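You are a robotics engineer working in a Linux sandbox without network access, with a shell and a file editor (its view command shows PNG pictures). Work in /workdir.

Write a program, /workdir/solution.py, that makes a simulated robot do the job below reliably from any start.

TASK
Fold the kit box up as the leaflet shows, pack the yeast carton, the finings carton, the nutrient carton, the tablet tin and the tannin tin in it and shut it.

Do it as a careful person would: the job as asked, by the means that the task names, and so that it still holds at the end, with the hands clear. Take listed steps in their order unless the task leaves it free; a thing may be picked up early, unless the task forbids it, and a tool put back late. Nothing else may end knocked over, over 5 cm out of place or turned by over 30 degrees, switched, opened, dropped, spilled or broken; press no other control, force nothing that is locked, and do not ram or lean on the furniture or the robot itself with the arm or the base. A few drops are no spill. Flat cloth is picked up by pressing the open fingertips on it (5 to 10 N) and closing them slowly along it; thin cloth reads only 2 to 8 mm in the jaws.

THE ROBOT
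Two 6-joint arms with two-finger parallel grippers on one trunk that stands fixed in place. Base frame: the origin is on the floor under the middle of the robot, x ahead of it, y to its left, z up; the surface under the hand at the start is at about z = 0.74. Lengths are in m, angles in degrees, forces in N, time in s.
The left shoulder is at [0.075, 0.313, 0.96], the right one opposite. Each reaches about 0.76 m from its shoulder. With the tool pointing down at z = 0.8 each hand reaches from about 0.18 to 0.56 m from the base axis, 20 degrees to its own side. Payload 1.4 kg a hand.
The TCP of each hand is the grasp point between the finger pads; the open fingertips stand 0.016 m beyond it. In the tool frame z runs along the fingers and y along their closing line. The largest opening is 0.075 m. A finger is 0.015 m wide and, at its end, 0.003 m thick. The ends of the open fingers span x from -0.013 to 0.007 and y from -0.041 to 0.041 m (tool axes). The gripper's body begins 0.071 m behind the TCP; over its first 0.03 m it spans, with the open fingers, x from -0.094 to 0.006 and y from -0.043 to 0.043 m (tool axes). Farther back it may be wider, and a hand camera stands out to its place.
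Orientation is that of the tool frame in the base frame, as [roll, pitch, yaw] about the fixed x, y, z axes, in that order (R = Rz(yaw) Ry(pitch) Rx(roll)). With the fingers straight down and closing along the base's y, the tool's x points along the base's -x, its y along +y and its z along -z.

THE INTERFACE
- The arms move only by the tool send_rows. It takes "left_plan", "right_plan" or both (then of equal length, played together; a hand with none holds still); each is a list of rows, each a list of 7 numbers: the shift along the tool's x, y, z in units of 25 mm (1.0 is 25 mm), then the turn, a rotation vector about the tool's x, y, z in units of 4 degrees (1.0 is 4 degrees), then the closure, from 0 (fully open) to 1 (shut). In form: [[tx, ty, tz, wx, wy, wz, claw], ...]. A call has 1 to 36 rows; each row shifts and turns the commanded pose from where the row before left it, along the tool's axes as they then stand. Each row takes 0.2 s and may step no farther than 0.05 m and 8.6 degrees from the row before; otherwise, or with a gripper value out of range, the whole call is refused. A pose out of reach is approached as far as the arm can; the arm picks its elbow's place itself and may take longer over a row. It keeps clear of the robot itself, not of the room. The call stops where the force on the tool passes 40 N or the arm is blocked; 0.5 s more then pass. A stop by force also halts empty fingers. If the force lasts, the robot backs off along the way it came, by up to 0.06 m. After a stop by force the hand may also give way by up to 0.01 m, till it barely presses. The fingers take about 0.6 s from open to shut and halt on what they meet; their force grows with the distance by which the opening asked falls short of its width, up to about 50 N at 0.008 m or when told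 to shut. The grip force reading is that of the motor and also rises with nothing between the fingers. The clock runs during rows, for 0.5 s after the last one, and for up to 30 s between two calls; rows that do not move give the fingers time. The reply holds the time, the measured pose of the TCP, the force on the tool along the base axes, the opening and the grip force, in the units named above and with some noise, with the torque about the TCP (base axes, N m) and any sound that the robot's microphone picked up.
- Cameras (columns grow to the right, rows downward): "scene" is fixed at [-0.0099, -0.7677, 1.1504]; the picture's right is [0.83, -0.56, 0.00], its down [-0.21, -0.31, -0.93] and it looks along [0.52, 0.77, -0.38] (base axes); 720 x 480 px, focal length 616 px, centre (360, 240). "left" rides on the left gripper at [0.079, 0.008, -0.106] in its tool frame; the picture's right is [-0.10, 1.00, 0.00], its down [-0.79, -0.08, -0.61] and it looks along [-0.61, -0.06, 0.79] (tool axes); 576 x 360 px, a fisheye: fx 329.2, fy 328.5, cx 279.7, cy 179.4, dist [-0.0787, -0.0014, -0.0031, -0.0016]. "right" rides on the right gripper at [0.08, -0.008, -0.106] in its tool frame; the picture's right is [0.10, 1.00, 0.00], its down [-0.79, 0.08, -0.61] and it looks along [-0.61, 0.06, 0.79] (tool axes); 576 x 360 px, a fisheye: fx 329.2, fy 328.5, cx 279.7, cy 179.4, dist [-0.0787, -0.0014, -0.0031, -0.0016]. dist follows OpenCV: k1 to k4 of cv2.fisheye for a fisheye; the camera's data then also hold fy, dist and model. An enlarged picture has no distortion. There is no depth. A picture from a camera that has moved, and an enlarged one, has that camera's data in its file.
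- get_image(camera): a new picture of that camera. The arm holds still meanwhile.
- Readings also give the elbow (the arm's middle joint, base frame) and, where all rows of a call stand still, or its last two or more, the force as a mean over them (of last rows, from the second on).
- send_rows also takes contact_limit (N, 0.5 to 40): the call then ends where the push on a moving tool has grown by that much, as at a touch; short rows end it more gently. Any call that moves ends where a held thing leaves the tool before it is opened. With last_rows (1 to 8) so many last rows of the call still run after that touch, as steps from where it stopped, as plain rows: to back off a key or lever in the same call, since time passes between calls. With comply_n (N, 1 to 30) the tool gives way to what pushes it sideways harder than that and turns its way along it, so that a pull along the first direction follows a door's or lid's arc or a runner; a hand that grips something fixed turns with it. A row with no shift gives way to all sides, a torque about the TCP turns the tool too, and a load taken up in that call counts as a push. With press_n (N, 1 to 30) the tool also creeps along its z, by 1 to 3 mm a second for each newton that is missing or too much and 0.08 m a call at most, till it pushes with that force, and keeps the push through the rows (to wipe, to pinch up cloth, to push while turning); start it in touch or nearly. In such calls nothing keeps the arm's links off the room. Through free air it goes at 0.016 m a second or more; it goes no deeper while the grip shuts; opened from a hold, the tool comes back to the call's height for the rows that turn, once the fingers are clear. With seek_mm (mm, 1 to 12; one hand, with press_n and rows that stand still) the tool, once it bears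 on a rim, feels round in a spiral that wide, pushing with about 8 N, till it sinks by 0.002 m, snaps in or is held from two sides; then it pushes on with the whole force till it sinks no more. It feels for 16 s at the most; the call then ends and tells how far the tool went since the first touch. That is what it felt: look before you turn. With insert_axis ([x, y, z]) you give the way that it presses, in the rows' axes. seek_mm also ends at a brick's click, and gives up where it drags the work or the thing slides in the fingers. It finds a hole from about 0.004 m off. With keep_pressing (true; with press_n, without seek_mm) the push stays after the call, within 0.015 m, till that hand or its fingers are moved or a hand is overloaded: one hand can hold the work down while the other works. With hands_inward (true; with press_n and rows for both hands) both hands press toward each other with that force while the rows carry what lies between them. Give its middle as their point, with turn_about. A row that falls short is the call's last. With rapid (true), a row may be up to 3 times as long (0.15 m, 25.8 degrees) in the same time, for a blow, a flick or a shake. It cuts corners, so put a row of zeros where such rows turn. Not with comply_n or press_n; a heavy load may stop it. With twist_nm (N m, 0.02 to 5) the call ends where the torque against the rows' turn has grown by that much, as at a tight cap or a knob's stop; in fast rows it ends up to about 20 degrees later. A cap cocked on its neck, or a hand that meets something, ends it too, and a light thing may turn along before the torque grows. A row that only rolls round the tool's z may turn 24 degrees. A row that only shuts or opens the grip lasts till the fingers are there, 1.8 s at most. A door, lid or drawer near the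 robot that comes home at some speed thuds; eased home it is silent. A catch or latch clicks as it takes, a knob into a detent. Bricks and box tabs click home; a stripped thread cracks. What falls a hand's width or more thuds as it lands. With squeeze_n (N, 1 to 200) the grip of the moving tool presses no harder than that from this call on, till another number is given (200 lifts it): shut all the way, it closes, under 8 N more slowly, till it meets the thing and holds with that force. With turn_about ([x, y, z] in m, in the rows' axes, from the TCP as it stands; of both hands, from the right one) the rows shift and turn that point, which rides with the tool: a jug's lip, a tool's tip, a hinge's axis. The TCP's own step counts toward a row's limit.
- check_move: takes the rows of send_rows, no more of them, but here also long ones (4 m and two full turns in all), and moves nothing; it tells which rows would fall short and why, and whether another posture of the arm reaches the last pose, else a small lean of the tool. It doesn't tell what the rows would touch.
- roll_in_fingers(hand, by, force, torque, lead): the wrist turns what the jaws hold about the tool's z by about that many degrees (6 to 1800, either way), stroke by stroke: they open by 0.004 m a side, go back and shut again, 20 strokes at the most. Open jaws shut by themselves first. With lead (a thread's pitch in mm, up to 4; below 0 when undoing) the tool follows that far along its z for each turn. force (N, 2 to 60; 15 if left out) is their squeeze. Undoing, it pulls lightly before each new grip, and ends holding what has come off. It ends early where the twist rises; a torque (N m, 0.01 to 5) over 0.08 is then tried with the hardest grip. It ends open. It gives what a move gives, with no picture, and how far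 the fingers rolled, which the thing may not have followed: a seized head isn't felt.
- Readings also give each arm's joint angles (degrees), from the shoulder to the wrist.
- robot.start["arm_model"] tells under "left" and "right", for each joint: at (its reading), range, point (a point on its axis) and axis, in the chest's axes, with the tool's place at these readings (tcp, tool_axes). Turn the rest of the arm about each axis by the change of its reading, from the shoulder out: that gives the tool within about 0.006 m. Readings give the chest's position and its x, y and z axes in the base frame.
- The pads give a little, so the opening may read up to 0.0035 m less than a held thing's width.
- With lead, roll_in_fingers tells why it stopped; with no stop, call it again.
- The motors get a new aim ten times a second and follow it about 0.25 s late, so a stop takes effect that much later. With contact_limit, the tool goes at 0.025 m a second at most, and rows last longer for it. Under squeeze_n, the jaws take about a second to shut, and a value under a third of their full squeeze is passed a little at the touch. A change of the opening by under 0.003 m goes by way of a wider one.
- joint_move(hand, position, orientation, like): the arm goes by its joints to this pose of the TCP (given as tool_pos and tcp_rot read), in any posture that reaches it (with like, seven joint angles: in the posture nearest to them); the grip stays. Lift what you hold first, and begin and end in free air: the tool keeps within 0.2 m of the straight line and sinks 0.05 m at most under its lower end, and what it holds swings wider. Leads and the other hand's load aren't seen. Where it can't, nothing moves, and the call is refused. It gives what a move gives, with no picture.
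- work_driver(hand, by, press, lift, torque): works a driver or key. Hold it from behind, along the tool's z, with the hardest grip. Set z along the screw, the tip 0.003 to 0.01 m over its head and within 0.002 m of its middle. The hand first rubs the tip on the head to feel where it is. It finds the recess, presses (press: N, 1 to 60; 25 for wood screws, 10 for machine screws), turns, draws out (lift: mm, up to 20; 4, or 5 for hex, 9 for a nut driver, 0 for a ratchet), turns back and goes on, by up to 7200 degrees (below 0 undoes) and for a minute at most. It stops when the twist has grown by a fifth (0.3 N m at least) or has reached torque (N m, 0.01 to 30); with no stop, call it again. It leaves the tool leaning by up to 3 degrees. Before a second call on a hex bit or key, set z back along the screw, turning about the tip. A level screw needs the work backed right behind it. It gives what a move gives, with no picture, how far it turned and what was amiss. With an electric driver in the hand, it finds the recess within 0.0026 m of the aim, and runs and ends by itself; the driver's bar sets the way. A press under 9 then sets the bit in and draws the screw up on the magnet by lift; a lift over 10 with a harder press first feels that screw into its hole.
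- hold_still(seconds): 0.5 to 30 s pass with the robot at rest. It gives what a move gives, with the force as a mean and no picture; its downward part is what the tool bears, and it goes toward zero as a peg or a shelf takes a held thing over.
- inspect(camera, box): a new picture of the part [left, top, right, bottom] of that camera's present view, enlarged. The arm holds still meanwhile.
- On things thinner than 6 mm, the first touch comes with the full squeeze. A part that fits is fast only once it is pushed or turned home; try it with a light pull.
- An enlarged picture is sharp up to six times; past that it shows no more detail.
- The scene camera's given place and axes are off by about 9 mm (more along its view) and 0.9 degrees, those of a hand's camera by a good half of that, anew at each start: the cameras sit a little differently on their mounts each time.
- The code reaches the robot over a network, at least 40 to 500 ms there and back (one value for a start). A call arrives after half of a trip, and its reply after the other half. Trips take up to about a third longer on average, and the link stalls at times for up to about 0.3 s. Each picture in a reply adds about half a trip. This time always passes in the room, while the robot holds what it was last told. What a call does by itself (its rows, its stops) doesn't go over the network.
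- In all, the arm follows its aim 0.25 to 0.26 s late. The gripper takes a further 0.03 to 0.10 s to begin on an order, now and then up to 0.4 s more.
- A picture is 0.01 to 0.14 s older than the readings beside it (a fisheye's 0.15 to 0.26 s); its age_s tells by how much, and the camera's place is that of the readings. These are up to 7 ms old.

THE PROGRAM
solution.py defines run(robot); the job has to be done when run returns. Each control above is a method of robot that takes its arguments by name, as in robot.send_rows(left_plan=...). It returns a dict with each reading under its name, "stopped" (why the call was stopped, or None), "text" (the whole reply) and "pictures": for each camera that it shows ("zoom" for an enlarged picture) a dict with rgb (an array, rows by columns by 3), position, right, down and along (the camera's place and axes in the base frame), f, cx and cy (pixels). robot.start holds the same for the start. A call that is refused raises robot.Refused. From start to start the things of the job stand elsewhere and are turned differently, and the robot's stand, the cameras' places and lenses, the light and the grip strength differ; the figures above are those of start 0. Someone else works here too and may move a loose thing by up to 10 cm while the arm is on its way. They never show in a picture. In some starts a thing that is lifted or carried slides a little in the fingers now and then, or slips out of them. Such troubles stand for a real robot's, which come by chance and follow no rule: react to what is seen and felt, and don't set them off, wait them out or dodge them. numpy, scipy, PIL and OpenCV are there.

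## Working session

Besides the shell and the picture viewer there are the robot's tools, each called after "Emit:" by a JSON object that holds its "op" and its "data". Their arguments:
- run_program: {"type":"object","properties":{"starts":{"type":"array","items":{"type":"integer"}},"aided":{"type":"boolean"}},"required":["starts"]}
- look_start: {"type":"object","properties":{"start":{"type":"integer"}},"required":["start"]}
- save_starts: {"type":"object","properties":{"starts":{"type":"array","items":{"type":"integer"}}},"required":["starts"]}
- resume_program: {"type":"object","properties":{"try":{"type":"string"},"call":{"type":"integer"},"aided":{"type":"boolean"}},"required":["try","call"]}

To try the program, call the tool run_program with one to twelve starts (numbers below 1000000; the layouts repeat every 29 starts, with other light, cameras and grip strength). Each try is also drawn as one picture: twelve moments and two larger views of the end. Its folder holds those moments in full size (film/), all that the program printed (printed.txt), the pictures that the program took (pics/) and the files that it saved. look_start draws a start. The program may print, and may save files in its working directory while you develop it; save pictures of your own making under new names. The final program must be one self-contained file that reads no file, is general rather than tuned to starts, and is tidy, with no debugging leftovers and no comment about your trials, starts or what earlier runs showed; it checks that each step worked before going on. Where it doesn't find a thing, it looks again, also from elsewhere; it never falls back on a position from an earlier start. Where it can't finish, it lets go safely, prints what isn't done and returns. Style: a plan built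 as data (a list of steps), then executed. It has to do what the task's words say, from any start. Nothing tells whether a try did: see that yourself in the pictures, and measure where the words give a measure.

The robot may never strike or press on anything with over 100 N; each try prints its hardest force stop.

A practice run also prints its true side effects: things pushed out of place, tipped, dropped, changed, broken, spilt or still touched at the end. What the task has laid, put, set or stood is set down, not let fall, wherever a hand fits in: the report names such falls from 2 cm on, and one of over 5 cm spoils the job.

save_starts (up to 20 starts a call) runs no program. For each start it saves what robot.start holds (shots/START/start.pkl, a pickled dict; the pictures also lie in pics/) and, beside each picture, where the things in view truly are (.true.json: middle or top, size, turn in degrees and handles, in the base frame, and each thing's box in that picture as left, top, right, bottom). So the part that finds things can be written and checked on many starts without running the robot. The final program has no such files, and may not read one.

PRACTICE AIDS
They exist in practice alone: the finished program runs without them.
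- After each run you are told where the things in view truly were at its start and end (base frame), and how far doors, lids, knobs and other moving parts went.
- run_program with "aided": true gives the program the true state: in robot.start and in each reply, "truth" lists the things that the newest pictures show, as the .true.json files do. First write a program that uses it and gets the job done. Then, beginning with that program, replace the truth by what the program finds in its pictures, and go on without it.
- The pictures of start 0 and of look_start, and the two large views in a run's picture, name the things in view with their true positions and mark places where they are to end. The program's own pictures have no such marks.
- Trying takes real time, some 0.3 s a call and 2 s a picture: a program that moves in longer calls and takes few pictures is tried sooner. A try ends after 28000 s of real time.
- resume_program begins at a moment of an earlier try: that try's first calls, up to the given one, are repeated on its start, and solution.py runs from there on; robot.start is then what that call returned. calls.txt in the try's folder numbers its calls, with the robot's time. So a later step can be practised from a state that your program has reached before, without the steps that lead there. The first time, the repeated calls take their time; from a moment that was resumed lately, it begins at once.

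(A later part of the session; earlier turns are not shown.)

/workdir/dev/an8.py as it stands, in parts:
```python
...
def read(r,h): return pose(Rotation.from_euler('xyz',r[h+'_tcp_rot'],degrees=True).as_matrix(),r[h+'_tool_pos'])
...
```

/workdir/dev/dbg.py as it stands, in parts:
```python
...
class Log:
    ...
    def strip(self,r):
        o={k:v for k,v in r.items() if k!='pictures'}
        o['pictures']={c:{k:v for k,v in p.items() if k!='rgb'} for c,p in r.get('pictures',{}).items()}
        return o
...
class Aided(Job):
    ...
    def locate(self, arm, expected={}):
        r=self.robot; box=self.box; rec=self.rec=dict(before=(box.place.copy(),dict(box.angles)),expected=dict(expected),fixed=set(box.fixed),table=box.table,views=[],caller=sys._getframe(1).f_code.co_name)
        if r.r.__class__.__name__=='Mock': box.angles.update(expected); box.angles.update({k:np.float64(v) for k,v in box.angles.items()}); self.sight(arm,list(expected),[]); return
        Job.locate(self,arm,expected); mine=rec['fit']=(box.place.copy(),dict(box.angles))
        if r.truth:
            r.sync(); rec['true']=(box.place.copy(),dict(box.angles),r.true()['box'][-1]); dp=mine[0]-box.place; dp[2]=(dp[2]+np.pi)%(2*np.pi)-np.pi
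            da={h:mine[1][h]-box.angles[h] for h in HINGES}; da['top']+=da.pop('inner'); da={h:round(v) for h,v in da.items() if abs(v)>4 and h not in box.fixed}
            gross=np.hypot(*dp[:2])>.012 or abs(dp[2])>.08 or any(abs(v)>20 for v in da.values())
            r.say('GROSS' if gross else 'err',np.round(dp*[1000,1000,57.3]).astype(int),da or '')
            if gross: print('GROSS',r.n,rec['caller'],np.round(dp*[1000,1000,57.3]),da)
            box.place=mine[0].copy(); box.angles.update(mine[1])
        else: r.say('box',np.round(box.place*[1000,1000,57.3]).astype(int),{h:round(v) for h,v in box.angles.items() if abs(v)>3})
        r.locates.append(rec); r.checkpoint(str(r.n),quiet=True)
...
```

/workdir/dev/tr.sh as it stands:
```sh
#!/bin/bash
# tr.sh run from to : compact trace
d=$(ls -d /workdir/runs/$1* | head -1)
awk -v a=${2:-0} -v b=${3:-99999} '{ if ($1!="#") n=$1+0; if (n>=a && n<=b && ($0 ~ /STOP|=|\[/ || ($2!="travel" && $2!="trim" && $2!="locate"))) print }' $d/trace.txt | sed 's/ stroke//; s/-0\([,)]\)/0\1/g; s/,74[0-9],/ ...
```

```bash
cd /workdir/dev; cat f.sh; ./f.sh 083 34 947 1032 | cut -c1-170
```

```text
#!/bin/bash
./tr.sh $1_start$2 $3 $4 150 | grep -v "sight\| view\|goal" | sed 's/ play//; s/ m([^)]*)//; s/ box=[^ ]*//; s/STOP.*/STOP/; s/inner=/i/; s/top=/t/; s/front=/f/; s/ o0.[01] g[0-9]*//; s/ back=[-0-9]*//'
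# {box: (403, -163, 741, 168.0, 0), front ear+: 89.6, side+: 89.1, front: 89.5, top: 81.7, inner: 97.4, back ear+: 90.4, back: 36.2, front ear-: 89.6,
# STEP 22 shut the lid
# arrange [-0.08] [0.11] [-40. -30.   0.] 10.00
948 R(105,-1,62) z(0,-1) F(-2,-2,0) o35.6 g0
949 R(103,-1,21) z(0,0) F(1,0,1) o35.6 g0
950 R(107,4,19) z(0,0) F(-1,-1,-1) o35.6 g0
951 R(104,2,23) z(0,0) F(0,0,-1) o35.6 g0
952 R(104,1,24) z(-1,0) F(0,0,-1) o11.7 g0
953 R(101,1,24) z(-1,0) F(0,-1,0) o2.5 g21
954 R(102,1,25) z(-1,0) F(0,-1,-1) o2.5 g21
955 R(101,1,20) z(-1,0) F(0,0,1) o36.4 g0
956 R(101,3,74) z(-1,0) F(1,0,-2) o36.4 g0
957 R(130,-56,131) z(-21,19) F(0,2,0) o74.9 g0
959 R(68,59,170) z(0,-21) F(0,0,-1) o74.9 g0
# fit 0.50 True []
# err [ 2 -1  0] {flap: 4}
# shut [0.15] [0.11]
# hold {} 0.15 [ 15.25 -63.8   53.15]
961 L(14,-64,84) z(0,54) F(0,0,2)
962 L(15,-63,63) z(0,55) F(0,-1,1)
963 L(18,-65,48) z(0,54) F(0,0,16)
# push [0.11] 0.04 90 -40
964 R(69,59,214) z(-1,-22) F(-1,0,0) o74.9 g0 i96
965 R(-8,289,201) z(-32,-39) F(1,-2,0) o34.4 g0 t84
966 R(-7,290,131) z(-31,-39) F(0,-1,1)
967 R(-5,288,77) z(-32,-39) F(-1,-1,1)
968 R(0,234,67) z(-30,-41) F(0,2,-2)
969 R(0,156,150) z(-30,-40) F(-1,2,0) lid=2
970 R(7,60,96) z(-24,-36) F(0,2,3) lid=29
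971 R(6,45,83) z(-21,-31) F(3,2,3) lid=51
972 R(6,39,70) z(-19,-27) F(5,4,9) i94 lid=67
#   short -12.94 6.50
973 R(6,38,71) z(-19,-28) F(0,-1,2)
974 L(16,-96,106) z(1,55) F(-2,2,0) lid=65
975 L(15,-96,204) z(0,55) F(1,1,-1)
976 L(112,-59,225) z(-39,-1) F(0,-4,-2) o75.0 g0
977 L(111,-58,184) z(-39,-1) F(-1,4,0) o75.0 g0
979 L(-6,-133,181) z(-18,36) F(-1,2,0) o75.0 g0
# fit 0.36 False [flap, back ear+]
981 L(113,-64,199) z(-39,-1) F(1,-4,0) o75.0 g0
# fit 0.32 False [flap, back ear+, back ear-]
983 L(60,-82,184) z(-37,17) F(0,3,0) o75.0 g0 lid=63
# fit 0.35 False [flap, back ear+, side-, back ear-]
# err [0 2 1] {flap: 12, back ear+: -17, side-: -9, back ear-: -9}
# tuck [0.1] 0.02 1
985 L(23,-134,124) z(0,13) F(2,-3,0) o40.1 g0
986 L(22,-126,82) z(0,13) F(0,1,1) o40.1 g0
987 L(21,-113,82) z(-1,14) F(3,-2,0) o40.1 g0
988 L(21,-109,56) z(-1,15) F(-1,-4,-1) o39.7 g0 R(5,39,70) m(7,1,-7) z(-19,-27) F(3,6,10) lid=68 flap=66
#    share 0.20 short 6.70 elev 8.09 11.31 0.00
989 L(23,-101,38) z(-1,19) F(0,-5,-1) o39.1 g0 R(5,37,68) m(6,1,-7) z(-20,-27) F(2,8,14) be+=92 lid=71 flap=78
#    share 0.40 short 9.00 elev 2.75 7.24 1.67
990 L(23,-100,30) z(0,21) F(0,-8,0) o39.1 g0 R(5,36,66) m(6,1,-6) z(-20,-27) F(2,11,17) fe+=91 be+=99 lid=74
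#    share 0.56 short 13.25 elev -0.02 3.97 3.92
991 L(24,-99,24) z(0,23) F(0,-11,1) o38.8 g0 R(6,35,65) m(6,1,-5) z(-20,-27) F(3,13,19) be+=109
#    share 0.68 short 15.91 elev -1.84 1.53 5.00
992 L(24,-99,24) z(0,23) F(-1,-12,1) o38.8 g0 R(6,35,65) m(6,1,-5) z(-20,-27) F(3,13,20)
#    share 0.68 short 15.90 elev -1.86 1.53 5.00
993 L(24,-99,24) z(0,23) F(0,-12,1) o38.8 g0 R(6,35,65) m(6,1,-5) z(-20,-27) F(3,13,20) be+=110
#    share 0.68 short 15.99 elev -1.88 1.53 5.00
994 L(24,-99,24) z(0,23) F(-1,-12,1) o38.8 g0 R(6,35,65) m(6,1,-5) z(-20,-27) F(3,14,20)
#    share 0.68 short 15.98 elev -1.91 1.53 5.00
995 L(22,-99,20) z(1,27) F(0,-17,6) o38.9 g0 R(7,35,62) m(7,3,-3) z(-20,-27) F(3,16,24) be+=114 lid=76
#    share 1.00 short 18.84 elev -2.90 -5.00 5.00
996 L(20,-106,16) z(0,23) F(0,-5,-2) o39.3 g0 R(6,36,61) m(6,4,-4) z(-20,-27) F(3,7,16) be+=112 lid=78 flap=72
997 R(-4,1,84) z(-24,-24) F(-2,4,1) lid=69
998 R(-4,-3,65) z(-24,-24) F(1,6,12) lid=83 flap=43
999 L(23,-116,76) z(1,27) F(-1,2,-1) o40.0 g0 R(-4,-4,53) m(-8,12,-9) z(-25,-23) F(2,6,15) lid=91 flap=-41
1000 R(-2,-4,50) z(-24,-23) F(5,8,28) flap=-53
1001 R(-3,-3,54) z(-25,-25) F(1,4,8) flap=-22
1002 R(7,13,120) z(-26,-25) F(0,-1,-1) lid=82 flap=-2
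1003 R(12,13,202) z(-26,-25) F(1,0,-1)
1004 R(95,347,201) z(-1,1) F(1,-2,-1)
1005 R(102,344,171) z(1,-1) F(-1,0,2)
1006 L(15,-62,132) z(-12,19) F(4,-2,0) o75.0 g0 lid=67 flap=-24
1008 L(69,-25,154) z(-29,-25) F(-1,3,1) o75.0 g0 be+=89 lid=64 flap=-7
# fit 0.34 False [flap, wing+, side-]
1010 L(37,-82,201) z(-29,3) F(-2,2,-1) o75.0 g0
# fit 0.23 False [flap, wing+, side-]
1012 L(77,-41,187) z(-40,-8) F(-1,1,2) o75.0 g0
# fit 0.23 False [flap, wing+]
1014 L(100,-79,217) z(-29,2) F(-1,0,0) o75.0 g0 lid=62
# fit 0.22 False [flap, back ear+]
# GROSS [-2 -2  0] {back: -5, lid: 53, flap: 43, back ear+: -50, side-: -8, back ear-: -15}
1016 L(448,-536,182) z(0,0) F(0,1,0) o75.0 g0 be-=89
1017 R(-104,15,52) z(-6,0) F(-3,2,14) lid=88
1018 reseat joint_move
1019 R(-103,12,54) z(-1,0) F(-3,-1,-1)
1020 R(-105,9,53) z(-1,0) F(-1,1,12)
1021 R(-105,5,54) z(-1,-1) F(0,1,0)
1022 R(-105,5,54) z(-1,0) F(0,0,-1)
1023 R(-108,2,132) z(-1,-1) F(0,0,-2)
1024 R(-23,19,138) z(-7,21) F(-1,-2,-1) o74.5 g0
1026 R(-144,116,199) z(14,-36) F(0,1,-1) o74.5 g0
# fit 0.31 False []
1028 R(-43,-36,145) z(20,7) F(1,2,0) o74.5 g0
# fit 0.36 False [flap, side-, wing-]
1030 R(-125,2,127) z(30,-27) F(0,-1,1) o74.5 g0
# fit 0.46 True [flap, side+]
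# GROSS [-1 -2  1] {side+: 8, back ear+: -52, back ear-: -10, wing-: 8}
# {box: (218, -142, 741, 158.0, 0), front ear+: 89.6, side+: 89.2, front: 89.4, top: 83.9, inner: 95.2, back ear+: 90.0, back: 90.4, front ear-: 89.6,
1032 R(-203,341,181) z(0,0) F(0,1,-1) o74.5 g0 wing-=93
```

```bash
cd /workdir/dev; for s in 29 32 34 37 41 42 43 45 47 52; do echo $s; grep -A1 "^# {box" ../runs/083_start$s/trace.txt | grep -B1 "STEP 1[3-9]\|STEP 2[0-2]" | grep "^# {box" | sed 's/.*/&/' | python3 -c "
import sys,re
for k in ('wing+','wing-','flap','back'):
    pass
L=sys.stdin.read().strip().split('\n')
print('  ',' | '.join(' '.join((re.search(re.escape(' '+k)+r': ([-\d.]+)',l) or [0,'0'])[1].split('.')[0] for k in ('wing+','wing-','flap','back')) for l in L))"; done
```

```text
29
   93 0 0 0 | 92 94 0 0 | 92 94 59 0 | 92 92 59 38 | 92 92 59 36 | 92 92 59 36 | 92 92 59 36 | 92 92 59 36 | 92 92 59 36 | 92 92 59 36
32
   91 0 0 0 | 91 95 0 0 | 91 95 62 0 | 91 95 61 39 | 91 95 61 33 | 91 95 57 33 | 91 95 57 33 | 91 95 57 33 | 91 95 57 33 | 91 95 57 33
34
   92 0 0 0 | 91 94 0 0 | 91 94 61 0 | 92 94 49 38 | 92 94 49 38 | 92 94 49 37 | 92 94 49 37 | 92 94 49 36 | 92 94 49 36 | 91 94 49 36
37
   96 0 0 0 | 96 90 0 0 | 95 90 61 0 | 96 90 48 37 | 96 90 48 37 | 96 90 48 37 | 96 90 48 37 | 96 90 48 37 | 96 90 48 37 | 96 90 48 37
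41
   92 0 0 0 | 92 89 0 0 | 92 88 60 0 | 92 88 39 37 | 92 88 39 37 | 92 88 39 37 | 92 88 39 37 | 92 88 39 37 | 92 88 39 37 | 92 88 39 37
42
   91 0 0 0 | 91 92 0 0 | 91 92 63 0 | 91 92 49 36 | 91 92 49 36 | 91 92 49 36 | 91 92 49 36 | 91 92 49 36 | 91 92 49 36 | 91 92 49 36
43
   94 0 0 0 | 94 93 0 0 | 94 93 62 0 | 94 93 49 37 | 94 93 49 37 | 94 93 49 34 | 94 93 49 34 | 94 93 49 34 | 94 93 49 33 | 94 93 49 33
45
   93 0 0 0 | 93 94 0 0 | 93 94 62 0 | 93 75 32 37 | 93 75 32 36 | 93 75 32 36
47
   95 0 0 0 | 95 92 0 0 | 95 92 58 0 | 95 92 58 37 | 95 92 58 37 | 95 92 58 37 | 95 92 58 37 | 95 92 58 37 | 95 92 58 36 | 95 92 58 36
52
   96 0 0 0 | 95 93 0 0 | 95 93 61 0 | 95 74 32 38 | 95 74 32 38 | 95 74 32 37 | 95 74 32 37 | 95 74 32 37 | 95 74 32 37 | 95 74 32 37
```

```bash
cd /workdir/dev; ./f.sh 083 45 674 733 | cut -c1-130 | grep -v "o7[45]\.[0-9] g0$\|# fit" | sed -n 2,70p; echo; ./f.sh 083 52 781 834 | cut -c1-130 | grep "wing\|flap\|push" | sed -n 2,30p;  ./f.sh 083 41 815 850 | cut -c1-130 | grep "wing\|flap\|push" | sed -n 2,30p
```

```text
# {box: (304, -168, 741, -153.0, 0), side+: 88.7, front ear+: 89.6, front: 89.5, back ear+: 93.8, top: 80.6, inner: 98.4, side-: 8
# STEP 15 raise the back wall and the lid
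# arrange [-0.2] [0.07] [20. 90.  0.] -30.00
675 R(-108,-4,67) z(0,-1) F(-1,1,0) o36.0 g0
676 R(-104,-1,26) z(0,0) F(0,0,1) o36.0 g0
677 R(-103,-2,21) z(1,0) F(2,1,0) o36.0 g0
678 R(-109,-2,26) z(0,0) F(-1,-1,-2) o36.0 g0
679 R(-105,-1,27) z(0,0) F(-1,0,-1) o8.4 g0
680 R(-102,-1,27) z(1,0) F(2,2,1) o2.4 g24
681 R(-102,-1,27) z(1,0) F(2,3,0) o2.4 g24
682 R(-102,-4,25) z(1,-1) F(0,1,1) o36.5 g0
683 R(-103,-4,76) z(0,-1) F(0,0,-2) o36.5 g0
# err [ 0 -1  0] {wing-: 5}
# hold {kind: (left, 20, 0, -1)} 0.15 [12. 20.  5.]
689 L(16,16,43) z(1,19) F(2,-2,2)
690 L(16,17,15) z(1,20) F(0,1,1)
691 L(17,16,1) z(1,19) F(-1,-2,24)
692 L(15,17,2) z(1,19) F(0,-3,22)
# push [0.04] 0.00 90 0
693 R(-2,351,60) z(0,-54) F(1,-2,1) o33.0 g0
694 R(2,348,12) z(0,-55) F(1,-1,2)
695 R(6,302,6) z(0,-56) F(-2,4,1)
696 R(7,290,12) z(0,-56) F(0,6,-3) flap=66
697 R(5,258,108) z(1,-57) F(0,3,-1) lid=13
698 R(4,201,170) z(0,-55) F(0,3,0)
699 R(3,265,104) z(0,-54) F(1,-2,0) lid=4
700 R(1,274,104) z(0,-54) F(0,-1,0) lid=2
701 R(4,316,112) z(0,-55) F(2,-2,1) flap=63
702 R(8,315,114) z(0,-55) F(-1,0,-1)
703 reseat joint_move
704 R(8,309,160) z(-4,-51) F(-2,1,0)
706 R(-3,180,112) z(17,-36) F(0,0,0) o75.0 g0 lid=-1
# err [ 1 -1  0] 
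# push [0.12] 0.00 90 0
711 R(2,313,119) z(-1,-54) F(1,-1,1) o42.2 g0
712 R(2,313,67) z(0,-55) F(0,-1,1) o14.9 g0
713 R(-1,316,17) z(-1,-55) F(2,-1,1)
714 R(2,269,11) z(0,-55) F(-1,2,-1)
715 R(-1,157,163) z(-1,-54) F(0,1,-1) lid=11
716 R(-1,65,117) z(0,-47) F(2,10,11) lid=14 flap=11
717 R(0,201,129) z(0,-55) F(2,-1,0) lid=1 flap=33
718 R(0,207,123) z(0,-55) F(1,-2,-1)
719 R(-2,252,129) z(0,-55) F(3,-2,0)
720 R(-1,253,177) z(-1,-54) F(0,0,-2)
721 R(-8,246,232) z(-8,-49) F(0,0,0)
729 R(-79,132,173) z(0,0) F(0,0,0) o75.0 g0 wing-=76
# err [4 0 0] 
733 L(9,8,71) z(1,21) F(1,0,-2)
# {box: (325, -81, 741, 178.0, 0), side+: 88.7, front ear+: 89.6, front: 89.5, back ear+: 94.5, top: 80.7, inner: 98.4, back: 37.8
# STEP 16 pack the yeast carton yeast carton

# push [0.02] 0.02 90 -20
805 R(-4,266,106) z(-16,-50) F(1,0,0) o0.4 g0 lid=4 flap=66
806 R(-6,275,106) z(-17,-50) F(1,-1,0) o0.4 g0 lid=2 flap=64
807 R(-4,316,113) z(-16,-51) F(1,-2,0) o0.4 g0 flap=61
# push [0.01] 0.02 90 -20
820 R(-5,201,124) z(-16,-50) F(1,-2,0) be+=95 lid=1 flap=32
# fit 0.59 True [wing-]
830 R(-81,130,172) z(2,1) F(3,1,0) o75.0 g0 wing-=74
# fit 0.68 True [flap]
# push [0.04] 0.02 90 -20
824 R(2,200,173) z(-16,-50) F(-1,4,0) flap=62
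825 R(1,266,105) z(-16,-50) F(2,-2,1) lid=4 flap=64
826 R(-2,275,105) z(-17,-50) F(1,-2,0) lid=2 flap=63
827 R(0,318,112) z(-16,-50) F(2,-2,1) flap=60
# push [0.06] 0.02 90 -20
839 R(-4,74,103) z(-14,-41) F(1,9,8) lid=9 flap=18
840 R(0,202,125) z(-16,-51) F(1,-1,1) lid=1 flap=40
# err [2 2 1] {flap: 20}
# {box: (341, -71, 741, -171.0, 0), side+: 88.7, back ear+: 94.5, front ear+: 89.6, back: 37.6, front: 89.5, top: 80.4, wing+: 92.
```

```bash
cd /workdir/dev; for a in "29 845 902" "41 986 1048" "37 894 992"; do set -- $a; echo "== $1"; ./f.sh 083 $1 $2 $3 | cut -c1-150 | grep -v "o7[45]\.[0-9] g0$\|# fit\|^# {" | awk '/# push/{p=1} p' | grep "=\|^#\|STOP" | sed 's/ o[34][0-9].[0-9] g0//; s/ m([^)]*)//; s/ z([^)]*)//g' ; done
```

```text
== 29
# push [0.1] 0.05 -60 -20
851 L(-5,162,152) F(0,1,-1) lid=2
852 L(-2,72,94) F(-1,4,3) lid=14 be+=94
853 L(-1,51,82) F(-1,4,4) lid=45
854 L(-1,42,69) F(-2,3,5) lid=66 t86 i93
#   short -12.50 6.50
856 R(-16,-95,109) F(0,0,-1) lid=62 flap=38
857 R(-17,-95,161) F(1,0,-1) flap=47
# err [0 3 0] {back: 5, back ear+: -5, back ear-: -14}
# tuck [0.15] 0.00 -1
872 L(-1,45,70) F(-2,4,4) R(-1,-102,69) F(1,-2,0) flap=76
#    share 0.20 short 0.68 elev 12.72 13.00 0.00
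873 L(-2,45,69) F(0,6,8) R(0,-86,53) F(0,-1,0) lid=65 flap=98
#    share 0.40 short -2.58 elev 8.68 8.50 0.17
874 L(-2,43,67) F(-1,5,9) R(0,-79,41) F(1,-2,-1) lid=69 flap=108
#    share 0.56 short -2.62 elev 4.75 4.90 -0.48
875 L(-1,43,65) F(-1,5,8) R(-1,-75,32) F(0,-2,1) lid=72 flap=113
#    share 0.68 short -2.84 elev 1.89 2.20 -1.13
876 L(-1,42,60) F(0,6,10) R(-2,-74,14) F(0,-5,-1) lid=80
#    share 1.00 short 0.09 elev -5.10 -5.00 -1.84
877 L(-1,41,61) F(-1,4,10) R(-3,-80,19) F(1,0,-4) lid=77 flap=110
878 L(1,-3,83) F(-1,2,1) lid=79 flap=101
879 L(1,-1,60) F(0,2,6) lid=89 flap=108
880 L(1,1,50) F(0,2,7) R(0,-109,78) F(0,0,-1) lid=95 be+=90 fl
# err [ 1 -2  0] {flap: 5, back ear-: -14}
899 R(-69,-62,200) F(2,0,0) o74.9 g0 be-=90
# err [-1 -3  0] {flap: -11, side-: 6, back ear-: -9, wing-: -7}
== 41
# push [0.13] 0.02 90 -20
996 R(-3,155,161) F(-1,2,0) lid=3
997 R(1,60,104) F(-1,2,3) i91 lid=23
998 R(1,42,90) F(1,1,3) t88 lid=47
999 R(2,34,72) F(2,2,6) lid=68
#   short -11.59 6.50
1001 L(16,-100,112) F(-2,2,-1) lid=63
# err [1 1 1] {back ear+: -12, back ear-: -18, wing-: -5}
# tuck [0.15] 0.00 1
1013 L(0,-132,102) F(0,-1,1) lid=61
1015 L(-3,-106,73) F(-1,-2,0) R(3,37,77) F(-1,2,3) flap=72
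#    share 0.20 short 0.75 elev 13.75 14.89 0.00
1016 L(-1,-95,52) F(0,-2,-1) R(3,35,74) F(1,5,9) lid=65 flap=92
#    share 0.40 short 0.67 elev 7.95 9.92 0.19
1017 L(-2,-84,42) F(-1,-3,0) R(3,34,72) F(0,5,8) lid=68 flap=106
#    share 0.56 short -2.03 elev 4.96 5.94 0.35
1018 L(-2,-79,33) F(0,-3,-2) R(3,33,70) F(0,5,10) lid=70 flap=112
#    share 0.68 short -3.04 elev 2.12 2.96 -0.15
1019 L(-2,-77,12) F(-1,-3,0) R(3,32,63) F(0,4,12) lid=78
#    share 1.00 short -0.55 elev -5.81 -5.00 -0.91
1020 L(-3,-80,14) F(-1,2,-4) o39.9 g1 R(3,33,63) F(0,2,10) flap=109
1021 R(2,-9,86) F(2,1,2) flap=102
1022 R(-2,-10,67) F(0,1,7) lid=86 flap=108
1023 L(-6,-105,74) F(-2,2,-1) R(-2,-5,52) F(0,0,4) lid=94 fl
1032 L(28,-56,112) F(-1,2,0) o74.8 g0 side+=90
1034 L(96,36,201) F(-1,-4,1) o74.8 g0 be+=90
# err [0 1 0] {flap: 5, back ear+: -8, back ear-: -15}
1036 L(-44,-574,179) F(-2,0,0) o74.8 g0 be-=90
# err [1 0 0] {flap: -5, back ear-: -20}
== 37
# push [0.1] 0.05 60 -20
904 R(-1,156,156) F(-1,2,-1) lid=3
905 R(3,65,94) F(0,3,4) lid=24
906 R(4,49,78) F(1,2,4) be-=93 lid=51
907 R(3,42,67) F(3,10,15) t89 i90 be-=94 lid=66
#   short -14.57 6.50
909 L(18,-96,100) F(-1,0,-3) lid=64 flap=30
910 L(76,-68,197) F(-2,0,1) o75.0 g0 be-=90 lid=53 flap=-7
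914 L(-9,-52,113) F(4,-1,0) o75.0 g0 lid=59 flap=2
916 L(-1,-54,239) F(1,0,-1) o75.0 g0 lid=54 flap=-4
# err [1 0 1] {flap: 5, wing+: -4, side-: 7}
# tuck [0.07] 0.02 1
931 L(21,-97,120) F(-3,0,1) R(2,51,60) F(0,3,4) lid=75 flap=-66
#    share 0.20 short 6.10 elev 26.97 27.34 0.00
932 L(20,-93,88) F(-3,-1,1) R(8,32,58) F(0,3,2) be+=89 lid=88 f
#    share 0.40 short -6.49 elev 20.91 19.26 1.52
933 L(20,-102,69) F(-1,-2,0) R(11,14,55) F(1,3,4) lid=91 flap=-73
#    share 0.56 short -8.61 elev 15.59 12.79 -0.10
934 L(20,-106,53) F(0,-2,3) R(13,14,51) F(0,2,4) lid=95 flap=-66
#    share 0.68 short -3.84 elev 9.42 7.94 -2.25
#    share 1.00 short -3.63 elev 4.74 -5.00 -3.21
937 R(8,-28,70) F(2,2,1) lid=83 flap=-35
938 R(6,-29,50) F(2,4,10) lid=94 flap=-52
939 L(23,-134,79) F(0,1,-1) R(6,-29,48) F(3,7,16) flap=-68
942 R(16,-8,100) F(-1,0,-1) lid=68 flap=-29
943 R(13,-8,189) F(0,0,-2) lid=58 flap=-26
# GROSS [2 5 0] {back: -4, lid: 4, flap: 52, wing+: 4, back ear-: -6}
# shut [0.15] [0.15]
# hold {} 0.15 [ 15.25 -63.8   53.15]
# push [0.15] 0.00 90 0
960 R(-2,43,147) F(4,5,4) lid=63
961 R(-1,38,150) F(1,0,1) t92 i87 lid=61 wing-=86 STOP
966 R(-1,40,127) F(5,17,28) o0.6 g4 lid=60
#   short 22.17 6.50
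#   short 20.28 8.50
968 R(-1,34,124) F(3,15,29) o0.6 g5 wing-=88
#   short 18.59 10.50
969 R(-1,32,123) F(3,13,29) o0.7 g5 side+=91 lid=58
#   short 16.91 12.50
970 R(-1,29,122) F(3,12,29) o0.7 g5 wing+=99 wing-=90
972 R(-4,56,182) F(0,0,-2) wing+=96
974 L(20,71,169) F(3,-4,-1) o75.1 g0 be+=94 lid=52
# GROSS [1 1 0] {lid: -11, flap: 36, wing-: -8}
# shut [0.15] [0.15]
# hold {} 0.15 [ 15.25 -63.8   53.15]
# push [0.15] 0.00 90 0
989 R(0,90,166) F(-3,1,-1) lid=53
990 R(4,56,133) F(0,1,0) lid=63 wing-=86 STOP
```

```bash
cd /workdir/dev; ./f.sh 083 45 800 884 | cut -c1-150 | grep "^#\|=\|STOP\|get_im" | grep -v "# fit\|^# {"| head -50; echo; ./f.sh 083 43 845 871 | cut -c1-150 | grep -v "^# {"; grep -h "^# .*\(carton\|tin\) \(left\|right\)" ../runs/083_*/trace.txt | sed 's/np.float64//; s/# //; s/ carton//; s/width//; s/[{}:]//g' | cut -c1-70 | awk '{printf "%s | ", $0} NR%3==0{print ""}'
```

```text
# STEP 18 pack the nutrient carton nutrient carton
# nutrient carton left [0.14] {width: np.float64(0.04), lean: 15, side: 1} 1.75
807 carry get_image
#   shift [ 3.2  -4.18  0.  ] 3.86
# err [ 2 -1 -1] 
# nutrient carton left [0.12] {width: np.float64(0.04), lean: 15, side: 1} 1.72
818 carry get_image
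#   shift [ 3.81 -3.94  0.  ] 3.71
# err [ 2 -1 -1] 
# nutrient carton left [0.1] {width: np.float64(0.04), lean: 15, side: 1} 1.76
829 carry get_image
#   shift [ 4.2  -4.11  0.  ] 3.69
# err [ 2 -1 -1] {flap: 6, side+: -8}
# nutrient carton left [0.09] {width: np.float64(0.04), lean: 15, side: 1} 1.81
840 carry get_image
#   shift [ 4.15 -3.84  0.  ] 3.70
# err [ 2 -1 -1] {flap: 6, side+: -8}
# nutrient carton left [0.07] {width: np.float64(0.04), lean: 15, side: 1} 1.60
851 carry get_image
#   shift [ 4.16 -4.87  0.  ] 3.85
# err [ 2 -1 -1] {flap: 5, side+: -8}
# nutrient carton left [0.06] {width: np.float64(0.04), lean: 15, side: 1} 1.98
862 carry get_image
#   shift [ 4.17 -4.51  0.  ] 3.72
# err [ 2 -1 -1] {flap: 6, side+: -8}
# nutrient carton left [0.04] {width: np.float64(0.04), lean: 15, side: 1} 1.92
873 carry get_image
#   shift [ 4.27 -4.65  0.  ] 3.85
# err [ 2 -2 -1] {flap: 6, side+: -8}
# nutrient carton left [0.03] {width: np.float64(0.04), lean: 30, side: 1} 1.56
884 carry get_image
#   shift [ 4.82 -4.96  0.  ] 3.53

# STEP 19 pack the tablet tin tablet tin
846 R(8,29,159) z(-5,21) F(-1,0,-2) o74.4 g0
847 R(-15,393,178) z(1,0) F(-3,0,0) o74.4 g0
848 L(258,-261,168) z(21,6) F(-2,0,0) o75.1 g0
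# arrange [-0.21] [-0.21] [0. 0. 0.] 0.00
# tablet tin left [-0.21] {width: np.float64(0.04), lean: -30, side: 1} 0.52
850 L(268,-266,161) z(29,10) F(0,1,0) o75.1 g0
851 L(265,-264,71) z(28,10) F(0,0,2) o75.1 g0
852 carry get_image
#   shift [ 0.38 -0.4   0.  ] 0.32
853 L(266,-264,38) z(28,10) F(1,1,2) o62.1 g0
854 L(268,-264,11) z(28,10) F(0,0,1) o62.1 g0
855 L(269,-263,10) z(28,10) F(0,0,2) o39.2 g21
856 L(270,-265,93) z(28,10) F(0,0,-1) o39.2 g22
857 L(270,-265,161) z(28,10) F(1,0,-1) o39.2 g21
858 L(58,-109,138) z(-14,-10) F(1,-2,-1) o39.2 g21
859 L(53,32,164) z(-30,-3) F(2,-3,0) o39.2 g21
860 L(55,32,96) z(-30,-4) F(1,1,1) o39.2 g22
861 L(54,34,42) z(-30,-4) F(0,1,1) o39.2 g22
862 L(54,34,41) z(-31,-4) F(0,0,2) o39.2 g22
863 L(44,34,43) z(-34,-4) F(4,-1,10) o39.2 g22 side+=91
864 reseat joint_move
865 L(44,32,43) z(-34,-5) F(1,-2,1) o51.9 g0
866 L(57,27,85) z(-29,-4) F(0,0,-2) o51.9 g0
867 L(237,-593,178) z(1,1) F(-1,-1,-1) o51.9 g0
868 R(-14,392,201) z(0,0) F(1,0,-2) o74.4 g0
869 R(55,21,198) z(18,2) F(0,2,-1) o74.4 g0
870 R(55,22,128) z(21,5) F(1,0,0) o74.4 g0
# STEP 20 pack the tannin tin tannin tin
yeast left [0.05]  (0.036), lean 0, side -1 0.93 | finings left [0.05]  (0.03), lean 15, side 1 0.82 | nutrient left [0.08]  (0.04), lean 0, side 1 1.42 | 
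tablet tin left [0.04]  (0.04), lean 0, side -1 0.50 | tannin tin left [-0.03]  (0.04), lean -30, side 1 0.45 | yeast left [0.02]  (0.036), lean -30, side -1 1.26 | 
finings left [0.09]  (0.03), lean 0, side -1 0.84 | nutrient left [0.14]  (0.04), lean -15, side -1 1.97 | tablet tin left [0.04]  (0.04), lean 15, side 1 0.56 | 
tannin tin left [0.06]  (0.04), lean 0, side -1 0.40 | yeast left [0.04]  (0.036), lean 15, side 1 1.30 | finings right [0.07]  (0.03), lean -15, side -1 0.56 | 
finings right [0.05]  (0.03), lean -15, side -1 0.40 | nutrient right [0.14]  (0.04), lean -15, side -1 1.95 | tablet tin right [0.03]  (0.04), lean 0, side 1 0.46 | 
tannin tin right [0.04]  (0.04), lean 0, side 1 0.40 | yeast left [0.04]  (0.036), lean -15, side -1 2.01 | finings left [0.02]  (0.03), lean -30, side -1 0.87 | 
nutrient left [0.12]  (0.04), lean -30, side -1 1.58 | tablet tin left [-0.]  (0.04), lean 15, side 1 0.23 | tablet tin left [0.01]  (0.04), lean -15, side -1 1.29 | 
tannin tin left [0.03]  (0.04), lean -30, side -1 0.62 | yeast left [0.06]  (0.036), lean 0, side 1 3.38 | finings left [0.07]  (0.03), lean 15, side 1 0.96 | 
nutrient left [0.14]  (0.04), lean 15, side 1 2.45 | tablet tin left [-0.02]  (0.04), lean 0, side 1 0.58 | tannin tin left [0.]  (0.04), lean -30, side -1 0.59 | 
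yeast left [0.04]  (0.036), lean 15, side 1 1.50 | finings right [0.02]  (0.03), lean -30, side -1 0.88 | nutrient left [0.12]  (0.04), lean -30, side -1 1.55 | 
tablet tin right [0.]  (0.04), lean 0, side -1 0.38 | tannin tin right [0.02]  (0.04), lean 0, side -1 0.36 | yeast right [0.]  (0.036), lean -15, side 1 0.89 | 
finings left [0.03]  (0.03), lean -15, side 1 0.52 | nutrient left [0.12]  (0.04), lean 30, side 1 1.58 | tablet tin left [-0.21]  (0.04), lean -30, side 1 0.52 | 
tannin tin left [0.07]  (0.04), lean 0, side 1 0.18 | yeast left [0.06]  (0.036), lean 0, side 1 2.03 | finings left [0.07]  (0.03), lean 15, side 1 0.63 | 
nutrient left [0.14]  (0.04), lean 15, side 1 1.75 | nutrient left [0.12]  (0.04), lean 15, side 1 1.72 | nutrient left [0.1]  (0.04), lean 15, side 1 1.76 | 
nutrient left [0.09]  (0.04), lean 15, side 1 1.81 | nutrient left [0.07]  (0.04), lean 15, side 1 1.60 | nutrient left [0.06]  (0.04), lean 15, side 1 1.98 | 
nutrient left [0.04]  (0.04), lean 15, side 1 1.92 | nutrient left [0.03]  (0.04), lean 30, side 1 1.56 | yeast left [0.04]  (0.036), lean 15, side 1 1.04 | 
finings left [0.02]  (0.03), lean 30, side 1 0.38 | nutrient right [-0.05]  (0.04), lean -15, side 1 1.89 | tablet tin left [0.03]  (0.04), lean 15, side 1 0.33 | 
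tannin tin right [0.05]  (0.04), lean 0, side 1 0.32 | yeast left [0.06]  (0.036), lean 0, side 1 3.22 | finings right [0.09]  (0.03), lean 0, side 1 0.38 | 
nutrient right [0.09]  (0.05), lean 15, side 1 1.81 | tablet tin left [0.]  (0.04), lean 0, side -1 0.45 | tannin tin right [0.01]  (0.04), lean 0, side -1 0.52 | 
```

```bash
cd /workdir/dev; for s in 39 53; do echo == $s; awk '/STEP 7/{p=1} p' ../runs/083_start$s/trace.txt | grep "^# \(STEP\|arrange\|pair\|hold\|pull\|push up\|ridge\|{box\|top\|front\|GROSS\)\|STOP" | sed 's/back ear[-+]: [0-9.]*,\?//g; s/front ear[-+]: [0-9.]*,\?//g; s/ m([^)]*)//; s/ z([^)]*)//' | cut -c1-125 | head -64; done
```

```text
== 39
# STEP 7 lift the inner wall off the table top 11.50
# arrange [-0.31] [0.03] [ 40. -30.   0.] 0.00
# top (top, right, -0.018, -1) 39 [0.03]
410 play R(-15,-154,19) F(0,-1,0) o49.1 g0 top=8 inner=1 fe+=76 STOP row 5 (right hand): the held thing left
# arrange [0.04] [0.04] [0. 0. 0.] 0.00
# top (top, right, -0.018, -1) 30 [0.04]
# {box: (300, -330, 742, 6.0, 0),  wing-: 0.3,  side+: 82.0, side-: 73.2, top: 9.6, inner: 3.8,  }
# STEP 8 crease the front walls top 56
# arrange [-0.52] [-0.22] [-40.  30.   0.] -20.00
# arrange [-0.22] [-0.22] [0. 0. 0.] 0.00
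# pair -0.23 -0.22 -0.11
# arrange [-0.22] [-0.22] [0. 0. 0.] 0.00
# pair -0.23 -0.22 -0.11
# arrange [-0.22] [-0.22] [0. 0. 0.] 0.00
# pair -0.23 -0.22 -0.11
# arrange [-0.51] [0.05] [ 60. -30.   0.] 20.00
# top (top, right, -0.036, -1) 39 [0.05]
# top (top, right, -0.018, -1) 39 [0.08]
# top (top, right, -0.018, -1) 39 [0.08]
# top (top, right, -0.018, -1) 39 [0.08]
# top (top, right, -0.018, -1) 39 [0.09]
# arrange [0.1] [0.1] [  0. -30.   0.] 0.00
# top (top, right, -0.018, -1) 39 [0.11]
# top (top, right, -0.018, -1) 39 [0.1]
# {box: (320, -314, 742, 8.0, 0),  wing-: 0.3,  side+: 82.4, side-: 75.3, top: 10.2, inner: 43.8,  }
# STEP 9 roll the front wall over and lock its tabs
# arrange [-0.15] [0.07] [-20.   0.   0.] -20.00
# pair 0.07 0.06 0.07
# hold {kind: (left, 45, 20, -1)} 0.07 [-11.28  45.9    5.  ]
# pull {how: (0.025, -1, 0.2)} [0.12]
# arrange [0.06] [0.06] [0. 0. 0.] 0.00
# pair 0.06 0.06 0.06
# hold {kind: (left, 45, 20, -1)} 0.07 [-11.28  45.9    5.  ]
# pull {how: (0.025, -1, 0.2)} [0.12]
# push up 0.03 -1
# pair 0.09 0.08 0.11
# hold {kind: (left, 20, 30, 1)} 0.09 [10.39 56.    5.  ]
# push up 0.03 -1
# ridge [-0.05] -0.18 0.09
725 play L(16,915,72) F(1,2,2) o0.0 g16 STOP row 31 (left hand): the arm was blocked
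# arrange [0.08] [0.08] [0. 0. 0.] 0.00
# pair 0.09 0.09 0.08
# hold {kind: (left, 20, 30, 1)} 0.12 [10.39 56.    5.  ]
# push up 0.03 -1
748 play R(24,-75,42) F(-2,0,-0) o34.8 g1 side+=86 top=34 inner=82 STOP row 4 (right hand): the held thing left
# ridge [-0.04] -0.18 0.09
# arrange [0.08] [0.08] [0. 0. 0.] 0.00
# pair 0.09 0.09 0.08
# hold {kind: (left, 20, 30, 1)} 0.12 [10.39 56.    5.  ]
# push up 0.00 -1
848 play R(-10,-72,34) F(-0,1,-0) o35.1 g1 side-=88 front=82 top=38 inner=88 fe+=89 fe-=89 STOP row 4 (right hand): the held 
# ridge [-0.1] -0.18 0.09
# arrange [0.07] [0.07] [0. 0. 0.] 0.00
# pair 0.08 0.07 0.09
# hold {kind: (left, 20, 30, 1)} 0.12 [10.39 56.    5.  ]
# push up 0.00 -1
# ridge [-0.09] -0.18 0.09
986 play L(-70,-86,53) F(-0,-0,2) o0.0 g15 inner=119 STOP row 4 (left hand): the arm was blocked;
# arrange [0.07] [0.07] [0. 0. 0.] 0.00
# pair 0.08 0.07 0.08
# hold {kind: (left, 45, 20, -1)} 0.08 [-11.28  45.9    5.  ]
# push up 0.00 -1
1053 play R(-1,-75,42) F(1,-3,2) o38.5 g0 side-=86 front=75 top=34 inner=81 fe+=88 fe-=88 STOP row 5 (right hand): the held t
1056 play L(-11,38,8) F(-1,-1,2) o0.0 g14 STOP row 2 (left hand): the arm was blocked 
== 53
# STEP 7 lift the inner wall off the table top 11.50
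# arrange [0.04] [0.04] [0. 0. 0.] 0.00
# top (top, right, -0.036, -1) 39 [0.04]
# arrange [0.06] [0.06] [0. 0. 0.] 0.00
# top (top, right, -0.018, -1) 39 [0.06]
# arrange [0.07] [0.07] [0. 0. 0.] 0.00
# top (top, right, -0.018, -1) 39 [0.07]
# arrange [0.07] [0.07] [0. 0. 0.] 0.00
# top (top, right, -0.018, -1) 39 [0.07]
# arrange [0.05] [0.05] [0. 0. 0.] 0.00
# top (top, right, -0.018, -1) 39 [0.05]
416 play R(-18,-159,6) F(-1,2,1) o55.9 g0 box=370,-351,742,1,0 STOP row 4 (right hand): the held thing left
# arrange [0.04] [0.04] [0. 0. 0.] 0.00
# top (top, right, -0.018, -1) 39 [0.04]
# arrange [0.06] [0.06] [  0. -30.   0.] 0.00
# top (top, right, -0.018, -1) 39 [0.04]
# {box: (364, -354, 742, 1.0, 0),   side-: 83.0, side+: 79.1,  top: 0.5, inner: 13.5, }
# STEP 8 crease the front walls top 56
# arrange [-0.93] [-0.37] [-120.   30.    0.] -10.00
# arrange [-0.4] [-0.2] [ 0. 30.  0.] 10.00
# arrange [-0.21] [-0.21] [0. 0. 0.] 0.00
# pair -0.22 -0.21 0.00
# arrange [-0.21] [-0.21] [0. 0. 0.] 0.00
# pair -0.22 -0.21 0.00
# arrange [-0.21] [-0.21] [0. 0. 0.] 0.00
# pair -0.22 -0.21 0.00
# arrange [-0.52] [0.05] [ 80. -60.   0.] -10.00
# top (top, right, -0.018, -1) 39 [0.04]
# arrange [0.05] [0.05] [0. 0. 0.] 0.00
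# top (top, right, -0.018, -1) 39 [0.05]
# arrange [0.04] [0.04] [  0. -30.   0.] 0.00
# top (top, right, -0.018, -1) 39 [0.05]
# arrange [0.03] [0.03] [0. 0. 0.] 0.00
# top (top, right, -0.018, -1) 39 [0.03]
# arrange [0.03] [0.03] [0. 0. 0.] 0.00
# top (top, right, -0.036, -1) 39 [0.03]
# arrange [0.02] [0.02] [0. 0. 0.] 0.00
# top (top, right, -0.018, -1) 39 [0.02]
# arrange [0.02] [0.09] [  40. -120.    0.] 40.00
# top (top, right, 0.018, 1) 39 [0.08]
# arrange [0.05] [0.05] [0. 0. 0.] 0.00
# top (top, right, 0.018, 1) 39 [0.05]
# arrange [0.04] [0.07] [ 20. -30.   0.] 0.00
# top (top, right, 0.018, 1) 39 [0.08]
# {box: (385, -452, 742, 33.0, 0),   side-: 82.8, side+: 79.3,  top: 1.0, inner: 46.0, }
# STEP 9 roll the front wall over and lock its tabs
# arrange [-0.89] [0.02] [-100.  150.    0.] -30.00
# arrange [-0.01] [-0.01] [0. 0. 0.] 0.00
# pair -0.00 0.09 -0.01
# hold {kind: (left, 32, 0, 1)} 0.14 [ 12. -15.   5.]
# pull {how: (0.0, -1, 0.2)} [0.15]
# push up 0.00 -1
# arrange [-0.01] [-0.01] [0. 0. 0.] 0.00
# pair -0.00 0.09 -0.01
# hold {kind: (left, 32, 0, 1)} 0.15 [ 12. -15.   5.]
725 play L(12,-20,11) F(-1,2,13) o0.0 g23 STOP row 9 (left hand): the arm was blocked 
# hold failed [-3.5  -1.01 -0.65]
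# arrange [-0.01] [-0.01] [0. 0. 0.] 0.00
# pair -0.00 0.02 -0.01
# hold {kind: (left, 20, 0, 1)} 0.08 [12. 25.  5.]
# push up 0.00 -1
751 play R(-2,-68,55) F(-0,2,40) o27.2 g1 inner=84 STOP row 3 (right hand): the force on the to
# ridge [-0.05] -0.21 0.14
# arrange [-0.01] [-0.01] [0. 0. 0.] 0.00
```

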